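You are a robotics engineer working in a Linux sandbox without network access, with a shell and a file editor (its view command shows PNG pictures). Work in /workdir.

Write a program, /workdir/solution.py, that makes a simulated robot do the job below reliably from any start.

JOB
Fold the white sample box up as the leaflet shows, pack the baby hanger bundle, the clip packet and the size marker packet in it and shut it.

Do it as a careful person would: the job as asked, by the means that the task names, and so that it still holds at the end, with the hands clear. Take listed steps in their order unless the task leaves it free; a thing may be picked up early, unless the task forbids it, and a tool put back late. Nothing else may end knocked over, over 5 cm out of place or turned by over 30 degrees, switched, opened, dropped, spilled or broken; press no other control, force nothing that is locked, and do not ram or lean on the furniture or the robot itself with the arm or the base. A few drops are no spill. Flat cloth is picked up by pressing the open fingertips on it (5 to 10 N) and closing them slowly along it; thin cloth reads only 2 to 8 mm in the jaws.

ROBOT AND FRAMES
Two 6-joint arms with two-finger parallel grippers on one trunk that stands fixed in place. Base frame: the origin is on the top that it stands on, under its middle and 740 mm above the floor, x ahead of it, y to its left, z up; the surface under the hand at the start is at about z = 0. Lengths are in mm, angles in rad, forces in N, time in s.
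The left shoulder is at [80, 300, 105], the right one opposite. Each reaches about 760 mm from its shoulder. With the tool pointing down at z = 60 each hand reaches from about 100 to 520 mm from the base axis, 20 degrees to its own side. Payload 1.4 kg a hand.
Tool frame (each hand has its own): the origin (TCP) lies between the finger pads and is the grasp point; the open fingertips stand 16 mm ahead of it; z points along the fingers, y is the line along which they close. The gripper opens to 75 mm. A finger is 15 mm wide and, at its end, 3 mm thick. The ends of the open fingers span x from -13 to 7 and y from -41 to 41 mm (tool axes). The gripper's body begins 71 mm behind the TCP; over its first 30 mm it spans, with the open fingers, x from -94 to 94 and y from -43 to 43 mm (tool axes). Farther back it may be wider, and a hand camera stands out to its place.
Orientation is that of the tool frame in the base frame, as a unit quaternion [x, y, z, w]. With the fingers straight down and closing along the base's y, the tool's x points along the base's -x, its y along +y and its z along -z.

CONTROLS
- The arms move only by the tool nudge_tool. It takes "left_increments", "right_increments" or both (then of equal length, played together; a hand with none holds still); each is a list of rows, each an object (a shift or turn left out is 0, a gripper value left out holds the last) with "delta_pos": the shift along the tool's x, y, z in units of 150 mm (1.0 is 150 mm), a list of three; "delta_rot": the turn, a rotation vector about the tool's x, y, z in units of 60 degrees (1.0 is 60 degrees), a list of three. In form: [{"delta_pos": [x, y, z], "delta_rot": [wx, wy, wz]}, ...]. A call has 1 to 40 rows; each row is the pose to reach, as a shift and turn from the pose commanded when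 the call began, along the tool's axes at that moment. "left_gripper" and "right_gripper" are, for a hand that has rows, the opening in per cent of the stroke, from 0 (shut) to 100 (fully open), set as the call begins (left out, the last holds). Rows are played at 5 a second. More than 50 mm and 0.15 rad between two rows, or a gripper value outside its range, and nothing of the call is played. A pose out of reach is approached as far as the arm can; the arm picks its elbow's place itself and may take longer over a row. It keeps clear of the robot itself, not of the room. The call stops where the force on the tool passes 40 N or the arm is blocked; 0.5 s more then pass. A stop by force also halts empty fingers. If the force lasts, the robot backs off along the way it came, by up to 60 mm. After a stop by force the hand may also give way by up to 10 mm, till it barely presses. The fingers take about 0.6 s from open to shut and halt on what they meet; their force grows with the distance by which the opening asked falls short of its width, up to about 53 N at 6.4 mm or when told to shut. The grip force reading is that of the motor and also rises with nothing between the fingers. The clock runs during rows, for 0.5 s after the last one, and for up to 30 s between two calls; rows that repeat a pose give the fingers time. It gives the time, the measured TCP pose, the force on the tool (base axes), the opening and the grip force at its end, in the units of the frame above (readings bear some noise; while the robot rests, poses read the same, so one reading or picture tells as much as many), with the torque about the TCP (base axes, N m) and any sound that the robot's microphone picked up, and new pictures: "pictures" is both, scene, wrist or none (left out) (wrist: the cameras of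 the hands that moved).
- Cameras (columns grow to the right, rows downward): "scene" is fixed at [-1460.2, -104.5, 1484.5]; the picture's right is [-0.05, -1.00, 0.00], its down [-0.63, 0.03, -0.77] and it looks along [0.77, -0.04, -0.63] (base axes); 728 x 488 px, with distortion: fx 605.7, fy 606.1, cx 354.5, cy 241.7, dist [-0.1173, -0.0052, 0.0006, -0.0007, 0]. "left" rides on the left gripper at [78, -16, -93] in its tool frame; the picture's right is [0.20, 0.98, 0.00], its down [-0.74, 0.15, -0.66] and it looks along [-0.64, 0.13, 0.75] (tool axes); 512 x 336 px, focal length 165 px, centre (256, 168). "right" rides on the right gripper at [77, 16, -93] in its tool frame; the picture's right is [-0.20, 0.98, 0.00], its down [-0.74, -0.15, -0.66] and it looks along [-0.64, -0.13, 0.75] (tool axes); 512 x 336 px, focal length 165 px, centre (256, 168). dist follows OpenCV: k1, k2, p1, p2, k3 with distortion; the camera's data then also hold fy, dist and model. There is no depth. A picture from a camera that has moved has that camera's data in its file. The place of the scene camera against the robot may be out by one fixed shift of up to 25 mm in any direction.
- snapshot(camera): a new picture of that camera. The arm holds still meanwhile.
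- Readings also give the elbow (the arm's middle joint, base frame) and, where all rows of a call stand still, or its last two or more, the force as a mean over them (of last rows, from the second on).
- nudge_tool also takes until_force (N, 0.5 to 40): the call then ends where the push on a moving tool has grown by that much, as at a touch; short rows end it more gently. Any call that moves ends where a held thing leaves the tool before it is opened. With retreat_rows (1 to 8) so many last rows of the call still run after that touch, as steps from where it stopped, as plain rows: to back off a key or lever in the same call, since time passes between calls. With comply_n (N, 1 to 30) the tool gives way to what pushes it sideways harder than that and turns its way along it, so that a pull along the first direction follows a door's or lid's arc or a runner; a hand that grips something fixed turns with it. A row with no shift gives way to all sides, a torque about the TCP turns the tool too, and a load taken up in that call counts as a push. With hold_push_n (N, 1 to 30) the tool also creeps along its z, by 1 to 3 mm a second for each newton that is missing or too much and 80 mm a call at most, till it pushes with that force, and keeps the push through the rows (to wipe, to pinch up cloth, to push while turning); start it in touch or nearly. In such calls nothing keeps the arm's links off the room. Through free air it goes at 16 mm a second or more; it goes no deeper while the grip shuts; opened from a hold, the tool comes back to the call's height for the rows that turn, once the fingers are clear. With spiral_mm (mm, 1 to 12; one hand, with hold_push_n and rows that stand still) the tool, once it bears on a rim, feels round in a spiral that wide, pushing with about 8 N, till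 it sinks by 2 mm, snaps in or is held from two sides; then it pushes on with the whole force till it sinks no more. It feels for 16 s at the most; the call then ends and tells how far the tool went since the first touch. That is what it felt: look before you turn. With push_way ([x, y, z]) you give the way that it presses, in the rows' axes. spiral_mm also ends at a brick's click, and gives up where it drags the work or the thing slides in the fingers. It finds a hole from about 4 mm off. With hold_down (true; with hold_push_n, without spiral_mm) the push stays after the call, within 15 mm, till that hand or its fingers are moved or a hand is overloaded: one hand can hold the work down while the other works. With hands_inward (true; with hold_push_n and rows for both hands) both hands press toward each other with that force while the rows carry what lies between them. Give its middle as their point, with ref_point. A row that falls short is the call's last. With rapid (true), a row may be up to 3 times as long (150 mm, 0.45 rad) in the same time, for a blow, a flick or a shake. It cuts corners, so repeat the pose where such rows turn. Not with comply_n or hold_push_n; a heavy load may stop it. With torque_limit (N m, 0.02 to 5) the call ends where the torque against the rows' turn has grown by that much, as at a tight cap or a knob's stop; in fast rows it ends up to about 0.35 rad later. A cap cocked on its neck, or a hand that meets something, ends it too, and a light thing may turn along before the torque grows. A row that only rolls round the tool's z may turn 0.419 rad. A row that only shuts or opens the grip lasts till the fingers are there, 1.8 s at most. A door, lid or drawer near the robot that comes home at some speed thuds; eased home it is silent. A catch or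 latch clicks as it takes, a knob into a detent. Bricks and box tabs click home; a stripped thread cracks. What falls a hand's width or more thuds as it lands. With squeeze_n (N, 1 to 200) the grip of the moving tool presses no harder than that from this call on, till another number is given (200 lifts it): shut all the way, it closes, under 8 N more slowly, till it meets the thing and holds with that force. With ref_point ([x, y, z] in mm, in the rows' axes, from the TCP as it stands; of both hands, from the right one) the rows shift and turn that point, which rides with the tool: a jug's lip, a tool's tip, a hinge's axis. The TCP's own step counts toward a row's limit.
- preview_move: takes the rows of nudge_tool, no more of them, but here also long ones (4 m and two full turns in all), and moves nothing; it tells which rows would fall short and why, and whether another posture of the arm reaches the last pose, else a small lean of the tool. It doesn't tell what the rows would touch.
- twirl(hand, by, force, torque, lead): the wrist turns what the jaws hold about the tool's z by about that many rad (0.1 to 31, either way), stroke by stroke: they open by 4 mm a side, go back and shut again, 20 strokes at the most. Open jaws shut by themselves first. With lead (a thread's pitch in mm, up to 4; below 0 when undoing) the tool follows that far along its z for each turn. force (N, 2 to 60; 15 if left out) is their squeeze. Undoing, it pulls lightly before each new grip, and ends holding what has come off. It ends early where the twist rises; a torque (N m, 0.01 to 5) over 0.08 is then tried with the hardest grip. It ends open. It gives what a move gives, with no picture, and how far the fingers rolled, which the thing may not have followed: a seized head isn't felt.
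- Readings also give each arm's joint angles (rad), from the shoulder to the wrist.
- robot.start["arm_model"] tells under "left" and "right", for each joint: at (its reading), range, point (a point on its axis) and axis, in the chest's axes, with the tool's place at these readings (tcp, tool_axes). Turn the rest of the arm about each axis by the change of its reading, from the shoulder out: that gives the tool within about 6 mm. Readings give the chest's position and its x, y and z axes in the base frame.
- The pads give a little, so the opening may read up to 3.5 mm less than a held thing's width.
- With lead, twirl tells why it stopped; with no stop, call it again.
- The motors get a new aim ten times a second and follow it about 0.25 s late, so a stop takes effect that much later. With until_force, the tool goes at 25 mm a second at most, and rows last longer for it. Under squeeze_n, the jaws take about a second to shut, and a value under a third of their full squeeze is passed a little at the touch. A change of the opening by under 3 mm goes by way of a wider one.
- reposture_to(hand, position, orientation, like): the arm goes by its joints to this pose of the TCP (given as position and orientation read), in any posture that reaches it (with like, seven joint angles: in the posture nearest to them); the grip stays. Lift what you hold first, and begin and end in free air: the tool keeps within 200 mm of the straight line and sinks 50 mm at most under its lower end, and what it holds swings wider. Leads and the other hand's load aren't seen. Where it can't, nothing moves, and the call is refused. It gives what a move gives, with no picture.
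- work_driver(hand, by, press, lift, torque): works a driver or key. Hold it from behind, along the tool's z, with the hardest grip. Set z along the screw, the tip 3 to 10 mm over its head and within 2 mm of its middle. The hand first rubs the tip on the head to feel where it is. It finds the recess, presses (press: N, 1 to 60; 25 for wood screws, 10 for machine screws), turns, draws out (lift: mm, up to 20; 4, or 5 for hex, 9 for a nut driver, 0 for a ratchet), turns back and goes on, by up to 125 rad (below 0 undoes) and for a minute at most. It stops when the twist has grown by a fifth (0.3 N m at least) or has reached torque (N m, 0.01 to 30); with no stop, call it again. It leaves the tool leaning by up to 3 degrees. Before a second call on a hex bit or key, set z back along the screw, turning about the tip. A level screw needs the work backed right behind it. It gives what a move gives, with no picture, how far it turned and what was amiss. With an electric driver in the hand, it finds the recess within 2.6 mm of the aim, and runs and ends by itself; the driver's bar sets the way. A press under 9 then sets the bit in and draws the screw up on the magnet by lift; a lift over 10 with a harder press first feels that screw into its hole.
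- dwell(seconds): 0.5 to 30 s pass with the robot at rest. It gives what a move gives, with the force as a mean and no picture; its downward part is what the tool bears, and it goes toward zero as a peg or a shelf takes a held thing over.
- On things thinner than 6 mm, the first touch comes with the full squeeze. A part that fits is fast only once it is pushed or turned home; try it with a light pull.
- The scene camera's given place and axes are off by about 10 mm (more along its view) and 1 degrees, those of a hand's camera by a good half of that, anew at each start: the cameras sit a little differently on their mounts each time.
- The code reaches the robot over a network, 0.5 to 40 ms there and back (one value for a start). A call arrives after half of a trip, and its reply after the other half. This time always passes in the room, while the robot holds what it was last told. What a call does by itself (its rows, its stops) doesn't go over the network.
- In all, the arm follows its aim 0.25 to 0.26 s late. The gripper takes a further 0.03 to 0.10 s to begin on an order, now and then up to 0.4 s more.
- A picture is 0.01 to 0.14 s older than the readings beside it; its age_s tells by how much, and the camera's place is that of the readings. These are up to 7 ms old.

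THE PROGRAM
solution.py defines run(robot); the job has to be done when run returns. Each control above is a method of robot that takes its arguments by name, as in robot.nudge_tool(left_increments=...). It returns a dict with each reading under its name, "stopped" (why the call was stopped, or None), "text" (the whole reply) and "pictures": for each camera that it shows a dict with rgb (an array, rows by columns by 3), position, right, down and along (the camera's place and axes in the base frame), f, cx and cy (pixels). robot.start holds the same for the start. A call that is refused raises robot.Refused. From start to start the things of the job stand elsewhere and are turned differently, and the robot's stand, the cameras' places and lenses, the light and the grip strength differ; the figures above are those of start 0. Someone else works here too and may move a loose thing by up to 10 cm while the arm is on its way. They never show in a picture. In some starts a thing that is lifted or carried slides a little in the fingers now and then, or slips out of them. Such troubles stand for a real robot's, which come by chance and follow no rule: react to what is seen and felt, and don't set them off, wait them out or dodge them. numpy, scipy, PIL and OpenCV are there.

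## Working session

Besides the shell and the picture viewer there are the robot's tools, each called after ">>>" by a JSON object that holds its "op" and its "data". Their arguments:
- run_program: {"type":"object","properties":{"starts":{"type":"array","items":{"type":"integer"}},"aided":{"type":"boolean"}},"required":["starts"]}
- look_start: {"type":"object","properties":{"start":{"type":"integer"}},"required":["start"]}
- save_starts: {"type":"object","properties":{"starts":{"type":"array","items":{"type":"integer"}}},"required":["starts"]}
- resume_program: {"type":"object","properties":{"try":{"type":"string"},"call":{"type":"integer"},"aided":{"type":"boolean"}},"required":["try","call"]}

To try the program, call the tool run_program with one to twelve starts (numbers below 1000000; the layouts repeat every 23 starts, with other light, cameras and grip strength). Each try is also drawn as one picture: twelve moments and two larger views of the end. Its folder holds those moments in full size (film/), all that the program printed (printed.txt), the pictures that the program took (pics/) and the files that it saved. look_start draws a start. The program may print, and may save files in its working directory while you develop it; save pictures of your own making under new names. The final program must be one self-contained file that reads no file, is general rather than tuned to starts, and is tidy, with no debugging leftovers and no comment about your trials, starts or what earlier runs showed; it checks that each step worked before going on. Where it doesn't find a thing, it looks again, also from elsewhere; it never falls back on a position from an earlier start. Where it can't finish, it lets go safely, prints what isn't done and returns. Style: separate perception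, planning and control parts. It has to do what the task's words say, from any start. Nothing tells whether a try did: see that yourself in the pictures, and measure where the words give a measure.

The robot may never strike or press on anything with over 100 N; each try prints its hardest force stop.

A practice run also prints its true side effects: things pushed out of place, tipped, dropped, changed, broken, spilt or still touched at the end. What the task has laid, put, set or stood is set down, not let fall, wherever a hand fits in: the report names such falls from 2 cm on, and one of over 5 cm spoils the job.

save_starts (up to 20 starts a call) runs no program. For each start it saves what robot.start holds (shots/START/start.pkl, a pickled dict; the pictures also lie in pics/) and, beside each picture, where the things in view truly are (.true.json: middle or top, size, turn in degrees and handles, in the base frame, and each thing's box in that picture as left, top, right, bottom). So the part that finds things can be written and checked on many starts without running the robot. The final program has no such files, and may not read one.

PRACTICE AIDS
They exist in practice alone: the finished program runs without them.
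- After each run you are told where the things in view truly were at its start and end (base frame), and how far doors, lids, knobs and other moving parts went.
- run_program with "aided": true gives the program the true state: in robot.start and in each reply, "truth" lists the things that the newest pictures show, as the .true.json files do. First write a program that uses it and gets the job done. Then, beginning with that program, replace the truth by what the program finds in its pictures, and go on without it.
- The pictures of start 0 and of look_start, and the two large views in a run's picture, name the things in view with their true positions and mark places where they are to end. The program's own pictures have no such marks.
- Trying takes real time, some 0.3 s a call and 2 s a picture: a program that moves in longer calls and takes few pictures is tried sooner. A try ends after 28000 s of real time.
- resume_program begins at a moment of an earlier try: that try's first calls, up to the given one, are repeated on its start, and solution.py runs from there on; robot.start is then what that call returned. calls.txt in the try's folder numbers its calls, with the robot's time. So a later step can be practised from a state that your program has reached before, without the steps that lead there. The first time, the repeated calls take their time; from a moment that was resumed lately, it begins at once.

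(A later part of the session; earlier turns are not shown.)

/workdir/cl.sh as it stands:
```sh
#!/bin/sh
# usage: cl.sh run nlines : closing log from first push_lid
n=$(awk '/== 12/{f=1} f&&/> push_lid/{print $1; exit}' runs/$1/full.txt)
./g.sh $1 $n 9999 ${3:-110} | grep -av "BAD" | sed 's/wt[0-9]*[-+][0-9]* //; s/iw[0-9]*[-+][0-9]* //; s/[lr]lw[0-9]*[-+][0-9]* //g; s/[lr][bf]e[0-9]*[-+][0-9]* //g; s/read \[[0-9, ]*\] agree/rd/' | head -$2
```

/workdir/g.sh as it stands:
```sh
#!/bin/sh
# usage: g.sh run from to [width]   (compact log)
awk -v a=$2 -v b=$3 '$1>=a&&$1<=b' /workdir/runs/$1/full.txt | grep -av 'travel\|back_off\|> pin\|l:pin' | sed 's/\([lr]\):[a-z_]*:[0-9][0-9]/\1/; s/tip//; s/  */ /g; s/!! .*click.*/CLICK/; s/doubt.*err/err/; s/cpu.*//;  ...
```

```bash
cd /workdir; cat src/g_job.py; grep -n "^def \|^class " src/c_planning.py | tr '\n' ' ' | sed 's/def //g' | cut -c1-4500
```

```text
# ======================================================================================
# The job
# ======================================================================================

FRONT_PLACE = work_place(497, -85, 47)
BACK_PLACE = work_place(520, -65, 50)
WING_PLACE = work_place(700, -85, 50)
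TUCK_PLACE = work_place(600, -45, 30)
PACKING_PLACE = work_place(535, -35, 30)
CLOSING_PLACE = work_place(435, -35, 27)
PARKING_PLACE = work_place(150, 225, 0)
RELAY_PLACE = work_place(125, 140, 0)
READY = dict.fromkeys(CREASES, 90.0) | {'back wall': SWING_REST, 'lid': 0.0}


class Job:
    def __init__(self, rig):
        self.rig, self.world = rig, rig.world
        self.eyes = Eyes(rig)
        self.hands = Hands(rig, self.eyes)
        self.moves = []

    def steps(self):
        return [('find the box and the things', self.find_all), ('make room for the box', self.make_room),
                ('fold the sides up', self.fold_sides), ('crease the inner wall', self.crease_inner_wall),
                ('fold the front ears in', self.fold_front_ears), ('fold the front wall up', self.fold_front_wall),
                ('roll the inner wall over', self.lock_front), ('fold the back ears in', self.fold_back_ears),
                ('fold the wings', self.fold_wings), ('fold the tuck', self.fold_tuck),
                ('fold the back wall up', self.fold_back_wall), ('pack the things', self.pack),
                ('shut the lid', self.shut)]

    def angle(self, name):
        return unrolled(self.world.box, name).angles[name]

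    def attempt(self, action):
        """Do an action. After a trouble the hands let go, and another way is preferred. Tells whether it went through."""
        try:
            action()
        except Failure as trouble:
            print(f'trying again, as {trouble}')
            self.hands.shunned.append(self.hands.chosen)
            self.hands.let_go()
            return False
        return True

    def repeat(self, done, action, check, tries):
        """Repeat an action, and a look at what it did, till a condition holds. Tells whether it came to that."""
        for _ in range(tries):
            if done():
                break
            if self.attempt(action):
                self.hands.shunned.clear()
            if not self.attempt(check):
                check()
        return done()

    def until(self, done, action, check, tries):
        if not self.repeat(done, action, check, tries):
            raise Failure(f'{tries} tries did not do it')

    def fold(self, name, wanted, action, tries, watch=(), slack=0):
        """Repeat an action till a crease is seen to be folded by an angle; after two tries a little less will do."""
        def check():
            self.eyes.look(dict.fromkeys(watch, 20) | {name: 60})

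        self.repeat(lambda: self.angle(name) >= wanted, action, check, 2)
        self.until(lambda: self.angle(name) >= wanted - slack, action, check, tries - 2)

    def bring(self, wanted, actions):
        """Slide the box to where some actions are in reach."""
        world = self.world
        goal = choose_place(world, world.box, wanted, actions)
        self.until(lambda: np.all(np.less(gap(world.box.place, goal), (16, 5))), lambda: self.hands.slide(goal),
                   self.eyes.look, 8)

    def find_all(self):
        self.eyes.survey()
        for name in ITEMS:
            if not self.eyes.spot(name, self.eyes.surveyed):
                self.eyes.search(name)

    def footprints(self):
        """The box as it lies and at the places where it will lie next, each with a margin."""
        box, later = self.world.box, dict.fromkeys(SIDES + FRONT, 90.0)
        if box.angles['back wall'] > 10:
            return [(box.folded({'back wall': 0.0}), 15.0)]
        if box.angles['front wall'] < 45:
            return [(box, 15.0), (Box(FRONT_PLACE), 35.0)]
        return [(box, 15.0), (Box(WING_PLACE, later), 50.0), (Box(TUCK_PLACE, later), 40.0),
                (Box(PACKING_PLACE, READY).swung(0), 65.0)]

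    def move_item(self, name, packing=False):
        """One move that brings a thing into the box, or else to a spot from which the right hand can do that."""
        world, arms = self.world, self.rig.arms
        start, box = world.items[name], world.box if packing else Box(PACKING_PLACE, READY)
        if packing and packing_cost(world, name, start, box) < POOR + 3 * self.moves.count(name):
            self.hands.rest(arms['left'])
            return self.hands.transfer(arms['right'], name, packed_places(box, name))
        self.moves += [name] * packing
        sights = [card_sight(view, world.errors) for view in self.eyes.surveyed if view.hand]
        spots = parking_places(world, sights, name, self.footprints(), RELAY_PLACE if packing else PARKING_PLACE, box)
        costs = {hand: transfer_choice(world, hand, name, start, *spots).best(world, alone=True)[0] for hand in HANDS}
        hand = min(HANDS, key=lambda each: min(costs[each], 2 * POOR) + np.linalg.norm(start[:3, 3] - ARM_BASE[each]) / 50)
        self.hands.rest(arms[other_hand(hand)])
        if costs[hand] < POOR or costs[hand] < min(3 * POOR, drag_choice(world, hand, name).best(world)[0]):
            return self.hands.transfer(arms[hand], name, *spots)
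        return self.hands.drag(arms[hand], name)

    def make_room(self, fetch=False):
        """Park the things that lie in the box's way; with fetch also those that the box would cut off."""
        def clear(name):
            points = self.world.item_points(name)
            beyond_box = apply(inverse(self.world.box.place), points)[:, 1].max() < -100
            return not (fetch and beyond_box) and all(box_distance(points, box).min() > margin - 10
                                                      for box, margin in self.footprints())

        for name in ITEMS:
            self.until(lambda: clear(name), lambda: self.move_item(name), lambda: None, 6)
        self.hands.rest(self.hands.left)

    def lift(self, name, least):
        self.fold(name, least, lambda: self.hands.stroke(name), 8, slack=4)

    def fold_sides(self):
        """Lift the sides that are in reach, so that the box can be slid by them to where the rest is in reach."""
        costs = {name: lifting_cost(self.world, self.world.box, name) for name in SIDES}
        self.lift(min(SIDES, key=costs.get), 48)
        self.bring(FRONT_PLACE, sides_choices)
        for name in sorted(SIDES, key=self.angle):
            self.lift(name, 48)
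        for name in SIDES:
            self.fold(name, 84, lambda: self.hands.bend_side(name), 4, slack=2)

    def crease_inner_wall(self):
        def stroke():
            self.bring(FRONT_PLACE, front_choices)
            self.hands.stroke('inner wall')

        self.fold('inner wall', 55, stroke, 9, slack=2)

    def fold_ears(self, names):
        for name in names[::-1]:
            self.fold(name, 79, lambda: self.hands.bend_ear(name), 6, slack=4)

    def fold_front_ears(self):
        self.eyes.look(dict.fromkeys(FRONT_EARS, 30))
        self.fold_ears(FRONT_EARS)

    def fold_front_wall(self):
        self.fold('front wall', 12, self.hands.break_front, 4, ['inner wall'])
        self.fold('front wall', 38, self.hands.raise_front, 4, ['inner wall'], slack=4)

    def lock_front(self):
        """The tabs are heard to click home, and the front wall is then seen to stay up."""
        def roll():
            if self.angle('front wall') < 30:
                self.fold_front_wall()
            self.hands.roll_inner_wall()

        def check():
            clicked = self.world.box.locked
            self.eyes.look({'front wall': 60} | ({} if clicked else {'inner wall': 45}))
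            if self.angle('front wall') > (68 if clicked else 82):
                self.hands.expect(LATCHED)
                self.eyes.look()

        self.until(lambda: self.world.box.locked, roll, check, 6)

    def fold_back_ears(self):
        self.eyes.look(dict.fromkeys(BACK_EARS, 30))
        self.bring(BACK_PLACE, lambda box: ears_choices(box, BACK_EARS) + [pin_choice(box)])
        self.fold_ears(BACK_EARS)
        self.hands.rest(self.hands.left)

    def fold_wings(self):
        self.make_room(fetch=True)
        self.bring(WING_PLACE, lambda box: [choice(box, name) for name in WINGS for choice in (stroke_choice, wing_choice)])
        for name in WINGS[::-1]:
            self.lift(name, 46)
            self.fold(name, 86, lambda: self.hands.bend_wing(name), 4, slack=2)

    def fold_tuck(self):
        self.bring(TUCK_PLACE, lambda box: [stroke_choice(box, 'tuck')])
        self.lift('tuck', 55)

    def fold_back_wall(self):
        self.bring(PACKING_PLACE, raising_choices)
        self.fold('back wall', 22, self.hands.raise_lid, 5, slack=6)

    def packed(self, name, slack):
        """Whether a thing lies on the floor of the box, where it leaves room for the wings and the tuck."""
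        x, y = apply(inverse(self.world.box.place), self.world.item_points(name))[:, :2].T
        return np.abs(x).max() < 104 + slack and y.min() > -79 - slack and y.max() < 87 + slack

    def pack(self):
        for name in ITEMS:
            move = functools.partial(self.move_item, name, packing=True)
            self.until(lambda: self.packed(name, 7), move, lambda: None, 8)
            self.repeat(lambda: self.packed(name, 0), move, lambda: None, 1)
            self.until(lambda: self.packed(name, 7), move, lambda: None, 4)

    def tuck_lid_in(self):
        """Shut the lid. The left hand stays on its hinge till it is seen to stay shut."""
        world, hands = self.world, self.hands
        if not hands.hinge_hold:
            if world.box.swing < 14:
                self.fold_back_wall()
            hands.rest(hands.left)
            if not world.box.lid_bent:
                self.bring(CLOSING_PLACE, closing_choices)
            hands.push_lid()
            self.eyes.look({'lid': 15})
        hands.tuck_in()

    def check_lid(self):
        if self.hands.hinge_hold:
            self.eyes.look({'lid': 39, 'tuck': 54})
            if self.world.box.swing > SWING_SHUT:
                self.hands.leave_hinge()
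        if not self.hands.hinge_hold:
            self.eyes.look({'back wall': 45, 'lid': 45, 'tuck': 30})

    def shut(self):
        self.until(lambda: self.world.box.swing > SWING_SHUT, self.tuck_lid_in, self.check_lid, 5)

    def withdraw(self):
        for action in (self.hands.leave_hinge, self.hands.let_go,
                       *(functools.partial(self.hands.rest, arm) for arm in self.rig.arms.values())):
            with contextlib.suppress(Failure):
                action()


def run(robot):
    job = Job(Rig(robot, World()))
    steps = job.steps()
    for index, (_, step) in enumerate(steps):
        try:
            step()
        except Failure as trouble:
            print(f'Gave up, as {trouble}. Not done: {", ".join(what for what, _ in steps[index:])}.')
            break
    job.withdraw()
22:arm_spheres(hand, q, opening): 41:segment_distance(points, start, end): 47:self_clearance(hand, q): 61:base_spheres(hand): 65:standing_spheres(hand, q, opening): 71:sphere_distance(points, spheres): 77:leaflet_distance(points, leaflet): 86:box_distance(points, box, touched=()): 94:class World: 150:joint_line(hand, postures, shift_a_row=36.0, turn_a_row=7.0): 161:find_path(room, start, goal, wanted): 210:free_path(world, hand, start, goal, opening, load=()): 222:pan_posture(hand, bearing): 227:rest_posture(hand): 231:aimed_postures(view, focus, distances, freedom, seed): 244:view_postures(world, view, focus, start, distances, count): 260:steep_view(world, view, focus, start): 267:travel_cost(postures, start): 271:view_gains(world, view, unknowns, postures): 278:view_costs(postures, start, taken, travel_weight): 283:best_view(information, gains, measures, costs): 289:tip_measures(view, postures, box): 306:class Key(NamedTuple): 315:class Choice: 358:work_place(along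, across, yaw): 363:base_room(points): 368:box_room(world, box, place, without=()): 373:lifting_cost(world, box, name): 379:choose_place(world, box, wanted, actions, without=()): 399:box_route(world, box, goal, without=()): 426:class Style(NamedTuple): 458:styles(name, leans=LEANS): 462:reaching(hand, point, pitch, roll=0.0): 468:unrolled(box, name): 475:stroke_choice(box, name): 489:side_choice(box, name): 500:wing_pressed(style, crease): 506:wing_choice(box, name): 516:class EarWay(NamedTuple): 537:ear_rest(most): 541:ear_choice(box, name): 556:ears_choices(box, names): 564:pin_choice(box): 578:behind_inner_wall(box): 584:break_choice(box): 594:holding_front(style, box, front, total, radius=24.0): 600:front_raising(box): 604:front_choice(box): 617:rolling(box): 637:straddling(style, box, opening, height, palm=0.0): 644:roll_choice(box): 650:sides_choices(box): 656:front_choices(box): 664:wall_tool(style, box, name, radius=34.0): 668:wall_choice(box, name, later): 677:plan_carry(world, box, route): 703:class LidWay(NamedTuple): 727:swing_under(box): 735:astride(style, box, tilt=0.0, opening=ASTRIDE_OPENING): 741:hinge_push(style, box): 745:astride_keys(style, box): 750:lid_choice(box, last): 760:hinge_swings(box): 765:hinge_choice(box): 771:tipped(box, angle=15.0): 777:tipping_choice(box): 785:floor_tool(box, option): 789:floor_press_choice(box): 797:raising_choices(box): 801:stop_tool(style, box, off=0.0): 806:stop_choice(box): 814:tuck_tool(style, box, off=0.0): 821:tucking(box): 828:lid_pressed(style, box, swing): 835:tuck_choice(box): 843:closing_choices(box): 857:packed_places(box, name): 861:item_tool(hand, style, name, place, height=0.0): 870:item_opening(name): 874:transfer_choice(world, hand, name, start, targets, dislikes=None): 886:packing_cost(world, name, start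, box): 893:parking_places(world, sights, name, boxes, centre, packing_box): 918:drag_choice(world, hand, name): 
```

```bash
cd /workdir; for s in 49 54 62 64 65 48 57; do echo "#### $s"; ./cl.sh 072_start$s 56 130 | awk '/choice/ || /rd /|| NR>19' | grep -v "^[0-9]* > " | cut -c5- | sed 's/ g[0-9.]* / /' | head -36; done
```

```text
#### 49
rd 0.86/211 err(-0.7 0.7 0.1) t68+3 
choice 0.4 S(-60, 30, 1)
choice 0.4 LidWay(along=75, yaw=-15, roll=100, pitches=(30, 35))
l91 [74 -15 163] e[1 0 5]1d F[-2 10 -3] 
l91 [71 -5 140] e[3 -6 -3]2d F[0 4 -2] l=52
l91 [66 13 132] e[3 -7 6]2d F[-1 8 -3] l=50
l91 [63 23 128] e[3 -10 15]3d F[0 3 1] (414 -25 24) l=47
l91 [61 33 109] e[3 -9 3]2d F[1 4 2] l=52
l91 [60 56 92] e[3 -9 1]2d F[1 -10 5] (413 -24 24) bw=84 l=63 t=68
l62 [58 46 81] e[2 -11 0]3d F[0 11 6] bw=90 l=82 t=65
r64 [64 -140 43] e[4 -2 3]1d F[-1 6 0] iw=98 t=63
rd 0.73/55 err(13.8 -1.9 0.6) l82-14 t63+8 
rd 0.93/157 err(-2.4 -1.8 0.6) 
rd 0.92/316 err(-1.4 -1.1 0.4) 
choice 0.2 S(0, 20, 1)
r75 [-2 -78 74] e[-1 0 0]1d F[2 -5 1] t=54
r75 [-1 -78 74] e[-1 0 -1]1d F[2 -5 1] 
r75 [-1 -74 77] e[0 -1 1]0d F[-1 4 -2] 
r75 [-1 -74 77] e[0 -1 1]0d F[-1 3 -2] 
r75 [-1 -73 77] e[0 -6 0]2d F[-1 3 0] 
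 r75 [-1 -73 76] e[0 -6 0]2d F[-1 1 0] 
 r75 [0 -70 76] e[1 -10 0]3d F[1 -8 4] t=57
 r75 [0 -69 76] e[1 -9 0]3d F[0 -9 4] 
 r75 [0 -68 76] e[1 -14 -1]4d F[-3 -12 6] 
 r75 [0 -67 76] e[1 -13 -1]4d F[0 -15 8] 
 r75 [0 -67 76] e[1 -11 -1]3d F[-3 -8 5] 
 r75 [0 -67 76] e[1 -11 -1]3d F[-3 -6 3] (413 -24 24)
 r75 [-1 -67 76] e[1 -9 -1]2d F[-3 -6 2] 
 r75 [-1 -67 76] e[1 -9 0]2d F[-2 -7 3] 
 r79 [0 -70 74] e[0 -9 -1]2d F[2 -6 4] (412 -24 24)
 r79 [-1 -71 70] e[-1 -6 1]2d F[0 -5 6] l=86 t=39
 r79 [-2 -71 69] e[-1 -4 8]1d F[-1 -3 13] l=88 t=12
 r80 [-2 -70 69] e[-2 -3 7]2d F[-1 -3 19] t=10
 r82 [-2 -70 69] e[-1 -4 8]2d F[-4 0 8] (413 -24 24)
 r83 [-1 -85 116] e[0 1 -1]1d F[-1 3 -4] t=22
 rd 0.93/94 err(-2.6 -3.7 -0.2) bw90-3 l87+3 
#### 54
rd 0.72/171 err(-1.1 0.4 0.4) t67+3 
choice 0.4 S(-60, 30, 1)
choice 0.2 LidWay(along=45, yaw=-15, roll=80, pitches=(25, 25))
l91 [39 -16 158] e[-5 0 0]1d F[-2 12 -2] 
l91 [36 -6 134] e[-3 -7 -8]1d F[1 -1 0] l=55
l91 [33 14 136] e[-2 -4 10]2d F[0 9 -1] l=47
l91 [28 29 119] e[-3 -4 6]2d F[-1 9 -1] l=49
trying again, as the left hand cannot reach where it is needed
rd 0.78/32 err(1.5 -0.3 1.2) l51-36 t67-3 
rd 0.91/156 err(0.1 -0.4 1.1) 
choice 0.4 S(-60, 30, 1)
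trying again, as the box is not where it was
 rd 0.73/46 err(0.3 -1.5 0.8) bw29+63 l51+4 t67-3 
 rd 0.76/212 err(-0.8 0.0 0.6) l17-4 
 rd 0.70/314 err(-0.7 0.4 0.6) l17+23 t67+19 
 rd 0.72/482 err(-0.8 0.8 0.4) 
 r74 [109 3 35] e[-2 1 0]0d F[1 1 2] 
 r21 [111 2 35] e[0 0 0]1d F[-1 2 5] 
 r83 [111 5 36] e[3 -2 1]1d F[6 -5 3] (418 -25 26)
 r85 [107 7 33] e[-1 -1 -2]0d F[3 -2 0] 
 r86 [111 5 86] e[3 -3 -2]0d F[0 0 -3] 
 rd 0.88/107 err(-1.5 -1.0 0.7) 
 rd 0.80/198 err(-1.4 -0.5 0.5) l17-3 
 choice 0.5 S(-60, 30, 1)
 r59 [56 -98 19] e[-2 1 0]0d F[1 -6 -1] (416 -24 27)
 choice 0.3 LidWay(along=30, yaw=-15, roll=80, pitches=(30, 35))
 l91 [27 276 80] e[-4 2 -1]1d F[0 4 1] 
 l91 [33 253 118] e[2 -3 2]1d F[1 1 -2] 
 l91 [33 232 144] e[2 1 -1]0d F[1 4 -2] l=19
 l91 [33 200 172] e[3 -1 2]1d F[0 5 -2] l=22
 l91 [31 168 189] e[1 1 1]0d F[-1 6 -3] l=26
 l91 [30 131 202] e[0 2 2]0d F[-1 6 -3] l=28
#### 62
rd 0.82/102 err(0.1 -0.9 -0.4) 
choice 0.4 S(-60, 30, 1)
choice 0.3 LidWay(along=75, yaw=-15, roll=80, pitches=(25, 25))
l91 [74 -18 156] e[-2 0 -1]1d F[-2 12 -2] 
l91 [72 -8 139] e[0 -7 -3]1d F[1 1 -2] l=54
l91 [68 8 133] e[1 -7 6]2d F[0 4 -1] l=51
l91 [65 24 124] e[2 -6 11]3d F[1 6 -1] l=45
trying again, as the left hand cannot reach where it is needed
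rd 0.89/37 err(5.3 -0.8 -0.4) bw90-3 t69+14 
rd 0.90/109 err(1.7 -0.8 -0.5) t69-5 
trying again, as no free path for the left arm
rd 0.86/70 err(1.3 -0.4 -0.5) t69-10 
rd 0.92/192 err(0.9 -0.9 -0.3) 
trying again, as no free path for the left arm
rd 0.94/121 err(0.9 -0.8 -0.2) 
rd 0.86/265 err(1.0 -0.1 -0.3) 
trying again, as no free path for the left arm
rd 0.78/139 err(0.8 1.2 -0.4) 
rd 0.84/260 err(0.9 -0.0 -0.1) 
trying again, as no free path for the left arm
rd 0.88/113 err(1.2 -1.2 -0.3) 
rd 0.85/254 err(1.0 0.0 -0.1) 
FAIL step 12 Failure('5 tries did not do it') [('shut', 2966), ('until', 2801)]
Traceback (most recent call last):
sim 1702 real 2492 
#### 64
rd 0.76/247 err(-0.8 0.9 -0.4) t68+3 
choice 0.4 S(-60, 30, 1)
choice 0.3 LidWay(along=45, yaw=-15, roll=100, pitches=(30, 35))
l91 [46 -15 157] e[1 1 -1]1d F[-2 10 -1] 
l91 [42 -6 137] e[2 -6 -5]1d F[2 -7 2] (420 -25 20) bw=90 l=54
l91 [36 12 130] e[1 -5 3]2d F[1 3 -1] l=51
l91 [32 27 123] e[0 -5 9]3d F[0 8 -1] l=49
l91 [30 34 119] e[0 -6 13]3d F[0 5 0] l=46
l91 [31 56 90] e[1 -9 -1]2d F[2 -10 4] bw=89 l=58
l62 [29 52 81] e[-1 -5 1]2d F[0 9 6] bw=90 l=73 t=68 lbe=90
r64 [63 -139 43] e[4 -2 4]1d F[-2 6 0] (421 -26 20)
 rd 0.76/47 err(0.8 -0.4 -0.0) l74-3 t68+3 
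 rd 0.89/187 err(-1.9 -0.0 -0.2) 
 choice 0.3 S(-20, 20, 1)
 r75 [17 -74 76] e[-1 -1 0]0d F[1 -3 0] l=82 t=63
 r75 [18 -73 76] e[0 0 -1]0d F[1 -4 1] 
 r75 [16 -74 76] e[-1 -5 1]2d F[-3 3 0] 
 r75 [16 -73 76] e[-1 -4 1]1d F[-3 3 0] 
 r75 [17 -72 77] e[-1 -8 0]2d F[-2 2 1] 
 r75 [17 -71 77] e[-1 -7 1]2d F[-2 0 0] iw=93 t=65
 r75 [17 -70 77] e[-1 -12 0]2d F[-1 -11 5] 
 r75 [18 -69 77] e[0 -11 0]2d F[0 -12 5] 
 r75 [18 -67 77] e[0 -14 0]3d F[-2 -16 8] (420 -25 20) lfe=90
 r75 [18 -68 77] e[0 -14 0]3d F[-2 -16 7] (420 -24 20)
 r75 [16 -68 77] e[0 -12 0]3d F[-5 -8 4] (420 -24 21)
 r75 [16 -68 77] e[0 -12 0]3d F[-3 -6 4] 
 r75 [18 -68 77] e[0 -10 0]3d F[-2 -5 4] (420 -24 20)
 r75 [18 -68 77] e[0 -10 0]2d F[-2 -7 3] 
 r79 [18 -71 76] e[1 -8 1]2d F[1 -4 4] t=63
 r79 [17 -72 71] e[0 -7 2]1d F[2 -5 7] wt=85 iw=94 l=86 t=37
 r79 [17 -71 70] e[-1 -5 8]1d F[-1 -3 13] l=89 t=7
 r80 [16 -70 69] e[-1 -4 7]2d F[-1 -3 20] t=5
 r82 [17 -71 70] e[0 -5 9]2d F[-1 -3 10] t=2
 r83 [19 -85 114] e[1 1 -3]0d F[-2 3 -2] t=16
 rd 0.88/95 err(-1.5 0.4 -0.2) 
 rd 0.64/279 err(-1.1 -33.8 -0.4) t17+73 
#### 65
rd 0.81/237 err(-1.4 0.4 0.3) 
choice 0.4 S(-60, 30, 1)
choice 0.3 LidWay(along=45, yaw=-15, roll=80, pitches=(25, 25))
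l91 [44 -15 159] e[0 1 1]0d F[-2 11 -1] 
l91 [40 -5 135] e[1 -6 -7]1d F[0 2 -2] bw=90 l=54
l91 [35 11 128] e[1 -7 2]3d F[0 5 -1] l=52
l91 [31 28 133] e[0 -5 19]4d F[-1 12 -3] l=43
l91 [29 33 116] e[1 -9 10]3d F[0 11 -2] l=48
l91 [30 54 89] e[2 -12 -2]2d F[1 -9 5] l=57
l62 [27 52 83] e[-1 -7 2]2d F[-1 11 5] l=70 lbe=90
r64 [62 -137 40] e[3 -1 0]1d F[-1 6 0] l=71
rd 0.77/68 err(2.4 0.4 0.4) bw90-25 l71-9 
rd 0.92/248 err(-0.8 0.1 0.5) 
choice 0.3 S(-20, 20, 1)
r75 [19 -72 96] e[-1 -1 1]0d F[3 -4 2] 
r75 [20 -70 96] e[0 0 1]0d F[1 -4 2] l=75
r75 [18 -69 91] e[-1 -3 -2]1d F[1 1 0] l=76
r75 [18 -68 91] e[-2 -2 -2]1d F[-1 0 -1] t=72
r75 [19 -65 90] e[-1 -4 -1]2d F[-3 2 -1] l=78 t=76
r75 [19 -64 91] e[0 -3 -1]1d F[-3 1 -2] 
r75 [20 -63 91] e[0 -8 1]2d F[0 -5 3] 
r75 [20 -63 91] e[0 -7 1]2d F[0 -8 4] 
r75 [20 -61 90] e[0 -12 0]3d F[-1 -13 3] wt=87 iw=92 lfe=91
r75 [20 -61 90] e[0 -11 0]3d F[0 -14 5] (416 -23 19)
r75 [20 -61 90] e[0 -9 0]3d F[-2 -7 3] 
r75 [20 -61 90] e[0 -9 0]3d F[-2 -8 2] 
r75 [20 -63 83] e[0 -6 6]2d F[0 -9 11] wt=86 iw=94 bw=89 l=82 t=68
r75 [20 -64 81] e[0 -6 5]2d F[-1 -9 12] 
r79 [21 -70 77] e[2 -7 2]2d F[1 -4 4] (415 -23 19) bw=90 t=63 lfe=90
r79 [20 -71 72] e[1 -6 3]2d F[1 -4 6] wt=84 iw=95 l=86 t=41
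r79 [19 -71 71] e[0 -5 9]2d F[0 -3 12] l=88 t=14
r80 [18 -70 69] e[-1 -4 8]2d F[-1 -4 19] t=6
r82 [20 -70 71] e[1 -4 9]2d F[-3 -1 7] 
r83 [20 -85 116] e[1 0 0]0d F[-2 3 -2] t=22
rd 0.94/85 err(-1.2 1.3 0.4) 
rd 0.64/231 err(-1.5 -31.4 0.8) bw90-41 l87-15 t22+71 
#### 48
rd 0.77/127 err(1.6 -1.1 -0.1) 
choice 0.4 S(-60, 30, 1)
choice 0.2 LidWay(along=60, yaw=-15, roll=80, pitches=(30, 35))
l91 [63 -19 160] e[2 -1 1]1d F[-2 12 -2] 
l91 [63 -7 131] e[5 -6 -11]1d F[4 -9 4] l=56
l91 [56 11 131] e[4 -5 4]2d F[3 -3 2] l=50
l91 [52 25 116] e[3 -6 3]2d F[1 -4 1] l=52
l91 [49 37 113] e[3 -3 7]2d F[0 4 -2] l=48
l91 [49 58 96] e[3 -7 5]2d F[2 -9 3] l=50
l62 [47 54 84] e[1 -3 3]1d F[-2 10 6] l=61
r64 [64 -137 40] e[3 1 0]1d F[-2 5 -1] lbe=90
rd 0.59/57 err(2.8 0.7 -0.3) l61-4 t68+18 
rd 0.81/184 err(2.4 1.4 -0.2) 
choice 0.3 S(-20, 20, 1)
r75 [23 -63 130] e[1 -2 0]1d F[2 -5 2] t=71
r75 [24 -63 130] e[1 -1 0]1d F[3 -5 3] 
r75 [23 -63 122] e[1 -4 -1]1d F[2 0 3] l=64 t=78
r75 [23 -61 122] e[0 -3 -1]1d F[1 -1 2] t=80
r75 [22 -56 119] e[-1 -1 1]1d F[0 -2 2] l=66 t=90
r75 [22 -55 118] e[0 0 1]0d F[1 -1 2] 
r75 [22 -52 112] e[0 -2 -1]1d F[1 -1 2] l=68 t=100
r75 [22 -52 112] e[0 -1 -1]1d F[2 -2 2] t=101
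r75 [23 -46 109] e[0 -1 0]1d F[2 -8 2] t=112
r75 [23 -46 109] e[0 -1 0]1d F[1 -8 2] 
r75 [22 -48 89] e[0 2 0]0d F[0 -2 3] l=76 t=114
r75 [22 -49 88] e[0 1 -1]0d F[-1 -1 2] 
r75 [22 -52 78] e[0 2 2]1d F[2 -2 3] bw=89 l=80 t=110
r75 [22 -52 77] e[0 2 0]1d F[0 -2 3] 
r79 [23 -59 75] e[0 -1 -1]0d F[2 -4 2] bw=90 l=82 t=96
r79 [22 -58 70] e[-1 3 2]1d F[2 -2 8] l=86 t=93
r79 [21 -57 65] e[-2 4 3]1d F[1 0 10] l=91 t=89
r80 [20 -57 64] e[-2 5 2]1d F[0 1 17] 
r82 [22 -57 65] e[-1 4 3]1d F[-2 1 6] 
r83 [22 -81 115] e[0 0 -1]0d F[-2 4 -3] 
rd 0.83/121 err(-1.1 0.9 -0.9) 
rd 0.84/269 err(0.1 0.6 -0.8) 
#### 57
rd 0.86/113 err(2.0 -0.6 0.5) 
choice 0.4 S(-60, 30, 1)
choice 0.3 LidWay(along=60, yaw=-15, roll=80, pitches=(30, 35))
l91 [62 -17 159] e[0 0 1]0d F[-2 11 -2] 
l91 [60 -5 131] e[2 -6 -11]0d F[4 -10 3] l=56
l91 [54 13 128] e[1 -4 1]2d F[2 -6 2] (432 29 26) l=52
l91 [50 26 117] e[0 -6 4]2d F[1 0 -2] 
l91 [47 38 117] e[1 -2 11]2d F[-1 4 0] (431 29 26) l=46
l91 [47 58 91] e[1 -6 0]1d F[2 -8 2] l=54 t=68
l62 [45 58 82] e[-1 1 1]1d F[0 10 8] l=58
r64 [66 -137 43] e[2 0 4]1d F[-3 8 -1] (432 29 26) lbe=90
rd 0.78/53 err(3.0 0.9 0.4) 
rd 0.87/187 err(-2.2 1.3 0.6) 
choice 0.3 S(0, 20, 1)
r75 [0 -60 137] e[1 -2 -1]1d F[2 -4 3] t=73
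r75 [0 -60 137] e[1 -2 -1]1d F[2 -4 3] l=59
r75 [1 -60 130] e[2 -3 1]1d F[0 -1 2] l=61 t=79
r75 [0 -58 130] e[2 -2 1]1d F[0 -2 3] t=81
r75 [-1 -55 121] e[0 -2 -1]1d F[0 -1 2] l=64 t=92
r75 [-1 -55 121] e[0 -1 -1]0d F[1 -1 1] 
r75 [-1 -52 115] e[1 -2 0]1d F[1 -1 2] l=66 t=101
r75 [-1 -51 115] e[0 -1 -1]0d F[0 -2 1] t=104
r75 [0 -48 107] e[1 -3 -2]0d F[1 -6 3] l=69 t=111
r75 [0 -48 107] e[1 -2 -2]0d F[0 -5 1] 
r75 [-1 -49 93] e[1 2 3]0d F[1 -2 2] l=74 t=114
r75 [-1 -49 90] e[1 1 1]0d F[1 -2 2] 
r75 [-1 -51 78] e[1 3 1]1d F[0 -3 4] l=80
r75 [-1 -51 77] e[0 3 0]1d F[1 -1 2] 
r79 [0 -57 72] e[1 1 -4]1d F[2 -4 3] l=84 t=103
r79 [-1 -57 67] e[0 4 -2]1d F[2 -4 5] bw=89 l=89 t=98
r79 [-2 -55 61] e[-1 6 0]2d F[3 -2 8] wt=85 iw=94 l=93 t=87
r80 [-3 -55 60] e[-2 6 -1]2d F[0 -3 15] 
r82 [-1 -55 62] e[-1 6 1]2d F[0 -1 3] (434 28 26)
r83 [1 -80 115] e[1 0 -1]0d F[-3 3 -2] 
rd 0.85/106 err(-9.9 0.3 -0.1) 
rd 0.92/275 err(-0.3 0.1 0.0) 
```

```bash
cd /workdir; cat src/d_control.py; sed -n 695,852p src/c_planning.py
```

```text
# ======================================================================================
# Control
# ======================================================================================

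FRICTION_BAND = np.radians([0.35, 0.9, 0.95, 0.85, 0.75, 0.75])
MOST_TRIM = np.radians(1.5)
ROW_SHIFT, ROW_TURN, ROW_GIVE, ROWS_A_SECOND, ROWS_A_CALL = 45.0, 8.0, 20.0, 5, 40
WRIST_LAG = 0.085
FULL_SQUEEZE = 200


class Stopped(Failure):
    """The robot ended a move at a jolt, or because something slid out from between the fingers."""


class Rig:
    """The link to the robot: it sends rows, and keeps the readings of both arms."""

    def __init__(self, robot, world):
        self.robot, self.world, self.clicks = robot, world, 0
        self.arms = {hand: Arm(self, hand) for hand in HANDS}
        self.wait(0.5)
        self.restart()

    def take(self, reply):
        for hand, arm in self.arms.items():
            arm.update(reply)
            self.world.bodies[hand] = standing_spheres(hand, arm.joints, arm.opening)
        self.clicks += sum(line.count('click') for line in reply['text'].splitlines() if 'heard' in line)
        if reply['stopped']:
            self.restart()
        return reply

    def restart(self):
        for arm in self.arms.values():
            arm.restart()

    def wait(self, seconds):
        self.take(self.robot.dwell(seconds=seconds))

    def view(self, camera):
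        """A picture, taken once the soft arm has come to rest."""
        self.wait(0.5)
        picture = self.robot.snapshot(camera=camera)['pictures'][camera]
        if camera not in HANDS:
            return View(picture, self.world.screens())
        arm = self.arms[camera]
        return View(picture, self.world.screens(camera), camera, arm.read, arm.opening)

    def nudge(self, rows, **options):
        """Play commanded poses, a list for each hand that moves."""
        for hand, poses in rows.items():
            steps = inverse(self.arms[hand].command) @ np.array(poses)
            turns = np.degrees(rotation_vector(steps[:, :3, :3])) / 60
            options[f'{hand}_increments'] = [{'delta_pos': (step[:3, 3] / 150).tolist(), 'delta_rot': turned.tolist()}
                                             for step, turned in zip(steps, turns)]
        try:
            reply = self.robot.nudge_tool(**options)
        except self.robot.Refused as refusal:
            raise Failure(f'a move was refused: {refusal}')
        for hand, poses in rows.items():
            self.arms[hand].command = poses[-1]
        return self.take(reply)

    def send(self, rows, **options):
        """Play any number of rows. A stop is a Failure, and so is a row that falls short, as it ends the call."""
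        count = max(map(len, rows.values()))
        rows = {hand: poses + poses[-1:] * (count - len(poses)) for hand, poses in rows.items()}
        for first in range(0, count, ROWS_A_CALL):
            reply = self.nudge({hand: poses[first:first + ROWS_A_CALL] for hand, poses in rows.items()}, **options)
            if reply['stopped']:
                raise Stopped(f'a move was {reply["stopped"]}')
            if 'short by' in reply['text']:
                self.recover_commands(rows)
                raise Failure('a move fell short')

    def recover_commands(self, hands):
        """After a row that fell short the commanded pose is unknown; any stop makes it the measured one."""
        for way in (-1, 1, -1, 1):
            if self.nudge({hand: [self.arms[hand].command @ shift(z=12 * way)] for hand in hands}, until_force=0.5)['stopped']:
                break
        self.restart()


class Arm:
    """One arm, commanded in true poses: the errors of its readings, its friction and its give are made up for."""

    def __init__(self, rig, hand):
        self.rig, self.hand, self.trim = rig, hand, np.zeros(6)
        self.read = self.opening = self.force = self.moment = None
        self.goal = self.lead = self.give = self.command = None

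    def update(self, reply):
        hand = self.hand
        rotation = Rotation.from_quat(reply[f'{hand}_orientation']).as_matrix()
        self.read = joints_for(hand, pose(rotation, reply[f'{hand}_position']))
        self.opening = reply[f'{hand}_grip_width']
        self.force, self.moment = np.array(reply[f'{hand}_ft_force']), np.array(reply[f'{hand}_moment'])

    def restart(self):
        """Take it that the arm is commanded to where it stands."""
        self.goal, self.lead, self.give = self.joints, np.zeros(6), np.zeros(6)
        self.command = tool_pose(self.hand, self.read)

    @property
    def errors(self):
        return self.rig.world.errors[self.hand]

    @property
    def joints(self):
        return self.read + joint_errors(self.hand, self.read, self.errors)

    @property
    def tool(self):
        return base_error(self.hand, self.errors) @ tool_pose(self.hand, self.joints)

    @property
    def aim(self):
        return base_error(self.hand, self.errors) @ tool_pose(self.hand, self.goal)

    @property
    def pushing(self):
        return self.give.any()

    def postures(self, poses):
        postures = joints_for(self.hand, inverse(base_error(self.hand, self.errors)) @ np.asarray(poses))
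        if np.isnan(postures).any():
            raise Failure(f'the {self.hand} hand cannot reach where it is needed')
        return postures

    def line(self, poses, speed=120.0, spin=35.0):
        """Joint angles, one set a row, along straight lines through the poses; the sluggish wrist is sent ahead."""
        rows, last = [], self.aim
        for target in np.reshape(poses, (-1, 4, 4)):
            distance, angle = gap(last, target)
            count = max(1, int(np.ceil(ROWS_A_SECOND * max(distance / speed, angle / spin) - 1e-6)))
            rows += [between(last, target, (k + 1) / count) for k in range(count)]
            last = target
        path = self.postures(rows)
        path[:-1, 3:] += WRIST_LAG * ROWS_A_SECOND * np.diff(path[:, 3:], axis=0)
        return path

    def commands(self, path, push=None):
        """Commanded poses for a joint path. Push, a force and the point of the tool that exerts it, changes by steps."""
        rows, path = [], list(path)
        while path:
            q = path.pop(0)
            wanted = np.zeros(6) if push is None else joint_give(self.hand, q, *push)
            change = gap(*tool_pose(self.hand, q + np.array([self.give, wanted])))[0]
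            self.give = wanted if change <= ROW_GIVE else self.give + (wanted - self.give) * ROW_GIVE / change
            if change > ROW_GIVE and not path:
                path = [q]
            self.goal, self.lead = q, np.clip(self.lead + 3 * (q - self.goal), -FRICTION_BAND, FRICTION_BAND)
            reading = q - joint_errors(self.hand, q, self.errors) + self.trim + self.lead + self.give
            target = tool_pose(self.hand, np.clip(reading, JOINT_LOW + 0.015, JOINT_HIGH - 0.015))
            last = rows[-1] if rows else self.command
            distance, angle = gap(last, target)
            count = int(max(distance / ROW_SHIFT, angle / ROW_TURN)) + 1
            rows += [between(last, target, (i + 1) / count) for i in range(count)]
        return rows

    def play(self, path, opening=None, squeeze=None, push=None, hold=0):
        """Run along a joint path and stand for hold more rows; the jaws move as it begins."""
        rows, options = self.commands(path, push), {}
        if opening is not None:
            options[f'{self.hand}_gripper'] = float(np.clip(100 * opening / STROKE, 0, 100))
        if options or squeeze:
            options['squeeze_n'] = squeeze or FULL_SQUEEZE
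        self.rig.send({self.hand: rows + rows[-1:] * hold}, **options)

    def move(self, poses, speed=120.0, spin=35.0, **options):
        self.play(self.line(poses, speed, spin), **options)

    def stay(self, **options):
        self.play([self.goal], **options)

    def travel(self, goal, opening=None, load=()):
        """Go through free air to a pose or a posture, and note for the next moves how far off the arm comes to rest."""
        goal = self.postures(goal) if goal.ndim == 2 else goal
        for _ in range(2):
            widest = max(self.opening, opening or 0)
            self.play(free_path(self.rig.world, self.hand, self.goal, goal, widest, load), opening, hold=1)
            if gap(self.tool, self.aim)[0] < 22:
                break
            self.rig.recover_commands([self.hand])
        else:
            raise Failure(f'the {self.hand} hand does not get to where it is sent')
        self.trim = np.clip(self.trim + 0.7 * (self.goal - self.joints), -MOST_TRIM, MOST_TRIM)

    def land(self, target, way):
        """Set the fingertips down gently. They stay where they first touch, so a miss along a way is made good in the air."""
        offset = np.zeros(3)
        for attempt in range(3):
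            if attempt:
                self.move([shift(z=12) @ self.aim, shift(*offset + 9 * Z) @ target], speed=60)
            self.move([shift(*offset + height * Z) @ target for height in (5, 1, -3)], speed=40)
            miss = (apply(self.tool, FINGERTIP) - apply(target, FINGERTIP)) @ way
            if abs(miss) < 2.2:
                break
            offset -= 0.8 * miss * way

    def lacking(self, target, point, ways):
        """The added force, along some ways, that should bring a point of the tool to where a pose has it."""
        ways, miss = np.array(ways), apply(target, point) - apply(self.tool, point)
        return ways.T @ np.linalg.solve(ways @ compliance(self.hand, self.joints, point) @ ways.T, ways @ miss)

    def follow(self, target, force, limit, point=FINGERTIP, ways=(X, Y, Z), **options):
        """Move to a pose against a load. Gives the force that would have made the point of the tool arrive."""
        self.move(target, push=(force, point), **options)
        force = force + self.lacking(target, point, ways)
        return force * min(1.0, limit / max(np.linalg.norm(force), 1e-6))

# How far the lid has swung when the left fingers first bear it, when it is first raised and when it then rests; when
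# they slide down to its hinge, before and after the tuck is bent, when the tuck is inside, and when it counts as shut.
SWING_UNDER, SWING_RAISED, SWING_REST = 8.0, 84.0, 30.0
SWING_OVER, SWING_BEND, SWING_BENT, SWING_IN, SWING_SHUT = 138.0, 149.0, 155.0, 168.0, 173.0
TUCK_BENT = 110.0


class LidWay(NamedTuple):
    """The shut left fingers on the back of the lid, pointing forward over the box and downward."""
    along: float
    yaw: float
    roll: float
    pitches: tuple

    def tool(self, box, swing, off=0.0):
        """With off, the fingertips are drawn back that far from under the lid."""
        box, pitch = box.swung(swing), np.interp(swing, (SWING_REST, SWING_OVER), self.pitches)
        x, y, z = apply(box.panel('lid'), (self.along, PANELS['lid'].length - 28 + off, -CARD / 2 - 0.3 * off))
        return (pose(box.place[:3, :3], (x, y, max(z, 27.0))) @ turn(Z, self.yaw) @ turn(X, pitch - 90)
                @ turn(Z, self.roll - 90) @ DOWN @ shift(*-FINGERTIP))

    def ready(self, box):
        """Where the fingers wait: beyond the edge of a lying lid, or behind a raised one."""
        return self.tool(box, swing_under(box), np.interp(box.swing, (14, 26), (70, 0)))

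    @property
    def style(self):
        """How the hand stands once it has slid down to the hinge."""
        return Style(self.along - 15, 0, int(self.roll < 0))


def swing_under(box):
    """The swing at which the left fingers pass safely under the lid's edge."""
    return max(0.85 * box.swing - 10, SWING_UNDER)


ASTRIDE_OPENING, HINGE_FORCE = 58.0, 8.0


def astride(style, box, tilt=0.0, opening=ASTRIDE_OPENING):
    """The left fingertips on the back of the lid, the outer one by its hinge. A tilt lifts one of them."""
    height = CARD / 2 + ASTRIDE_OPENING * sind(max(0.0, -tilt))
    return style.tool(box.panel('lid') @ turn(X, 180), -ASTRIDE_OPENING - 9, height, tilt, opening)


def hinge_push(style, box):
    return HINGE_FORCE * (-Z - 0.33 * box.place[:3, 1]), style.outer(ASTRIDE_OPENING)


def astride_keys(style, box):
    bend = box.swung(SWING_BEND)
    return [Key(astride(style, bend), ASTRIDE_OPENING, bend, ('lid', 'back wall') + BACK_EARS, hinge_push(style, box))]


def lid_choice(box, last):
    ways = itertools.product((30, 45, 60, 75), (15, 0, -15), (-100, -80, 80, 100), ((15, 10), (15, 25), (25, 25), (30, 35)))
    first, lid = swing_under(box), ('lid', 'tuck') + WINGS
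    return Choice('left', [LidWay(*each) for each in ways], lambda way: [
        Key(way.ready(box), 0, box, lid),
        *[Key(way.tool(box, swing), 0, box.swung(swing), lid) for swing in np.linspace(first, last, 5)],
        *astride_keys(way.style, box) * (last >= SWING_OVER)],
        lambda way: 0.01 * abs(way.yaw) + 0.003 * abs(way.along - 45) + 0.01 * abs(way.pitches[1] - 30))


def hinge_swings(box):
    """The states of a box whose lid is bent already, while its back wall is pushed upright."""
    return [box.folded({'back wall': angle}) for angle in np.linspace(max(box.angles['back wall'] - 25, 20), 90, 6)]


def hinge_choice(box):
    return Choice('left', [Style(*each) for each in itertools.product((15, 45), LEANS, (0, 1))], lambda style: [
        *[Key(astride(style, each, -6), ASTRIDE_OPENING, each, ('lid', 'back wall')) for each in hinge_swings(box)],
        *astride_keys(style, box)], Style.dislike)


def tipped(box, angle=15.0):
    """The box tipped forward about its front edge, which lifts the lid off the table."""
    edge = box.crease('front wall')
    return box.moved(edge @ turn(X, -angle) @ inverse(edge) @ box.place)


def tipping_choice(box):
    """The right hand grips a side and tips the box."""
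    return Choice('right', [(name, style) for name in SIDES for style in styles(name)], lambda option: [
        Key(wall_tool(option[1], each, option[0], radius), opening, each, SIDES)
        for each, radius, opening in ((box, 95, 36), (box, 34, 36), (tipped(box), 34, 3))],
        lambda option: 0.01 * abs(option[1].lean) + 0.004 * abs(option[1].along))


def floor_tool(box, option):
    return reaching('right', apply(box.place, (*option[0], CARD)), *option[1:])


def floor_press_choice(box):
    """The right hand presses on the floor while the lid is first raised."""
    options = itertools.product(itertools.product((-55, -25), (-20, -40)), (-10, 0, 15), (0, 60, -60))
    return Choice('right', options, lambda option: [
        Key(shift(z=80) @ floor_tool(box, option), 0, box),
        Key(floor_tool(box, option), 0, box.swung(SWING_RAISED), (), (-PRESS * Z, FINGERTIP))])


def raising_choices(box):
    return [tipping_choice(box), floor_press_choice(box), lid_choice(box, SWING_RAISED)]


def stop_tool(style, box, off=0.0):
    """The shut fingers stand before the front wall as a stop, and lean away from the lid's path."""
    return style.tool(box.crease('front wall'), 4 + off, 18 + off / 2, -38)


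def stop_choice(box):
    return Choice('right', [Style(*each) for each in itertools.product((-40, -60), LEANS, (0, 1))], lambda style: [
        Key(stop_tool(style, box, off), 0, box.swung(SWING_OVER), FRONT + FRONT_EARS) for off in (0, 40)], Style.dislike)


TUCK_OPENING, TUCK_TOUCH = 50.0, 34.0


def tuck_tool(style, box, off=0.0):
    """The pad of the outer finger on the tuck's outer face, and the inner finger just above the lid."""
    frame, tilt = box.crease('front wall'), np.interp(box.swing + box.angles['tuck'], (210, 255), (-12, -24))
    y, z = apply(inverse(frame) @ box.panel('tuck'), (0, TUCK_TOUCH, -CARD / 2 - off))[1:]
    return style.tool(frame, y - TUCK_OPENING * cosd(tilt), max(z, 65.0) - TUCK_OPENING * sind(tilt), tilt, TUCK_OPENING)


def tucking(box):
    """The states of the box while the tuck is pushed back, and then while the lid sinks with the tuck behind the wall."""
    swings = np.linspace(box.swing, SWING_BENT, 5)
    steps = [*zip(np.linspace(box.angles['tuck'], TUCK_BENT, 5), swings), (TUCK_BENT - 3, 162.0), (TUCK_BENT - 7, SWING_IN)]
    return [box.folded({'tuck': angle}).swung(max(swing, box.swing)) for angle, swing in steps]


def lid_pressed(style, box, swing):
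    """The inner fingertip on the lid, and the outer one above the top of the front wall."""
    frame = box.crease('front wall')
    y, z = apply(inverse(frame) @ box.swung(swing).panel('lid'), (0, PANELS['lid'].length - 43, -CARD / 2))[1:]
    return style.tool(frame, y, z, 1 - 2 * (180 - swing), TUCK_OPENING)


def tuck_choice(box):
    steps, shut = tucking(box.swung(SWING_BEND)), box.folded({'tuck': 90.0}).swung(180)
    return Choice('right', [Style(*each) for each in itertools.product((0, -20), (-20, -10, 0, 10, 20), (0, 1))], lambda style: [
        *[Key(tuck_tool(style, each, off), TUCK_OPENING, each, ('tuck', 'lid') + FRONT)
          for each, off in [(steps[0], 20)] + [(each, 0) for each in steps[::2]]],
        Key(lid_pressed(style, box, 180), TUCK_OPENING, shut, (), (-14 * Z, FINGERTIP))], Style.dislike)


def closing_choices(box):
    return [stop_choice(box), hinge_choice(box) if box.lid_bent else lid_choice(box, SWING_OVER), tuck_choice(box)]


# ======================================================================================
# Planning: the things to pack
# ======================================================================================

PACKED = {'baby hanger bundle': [flat_pose(0, 21, 0)],
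          'clip packet': [flat_pose(56, -27, yaw) for yaw in (90, -90)],
```

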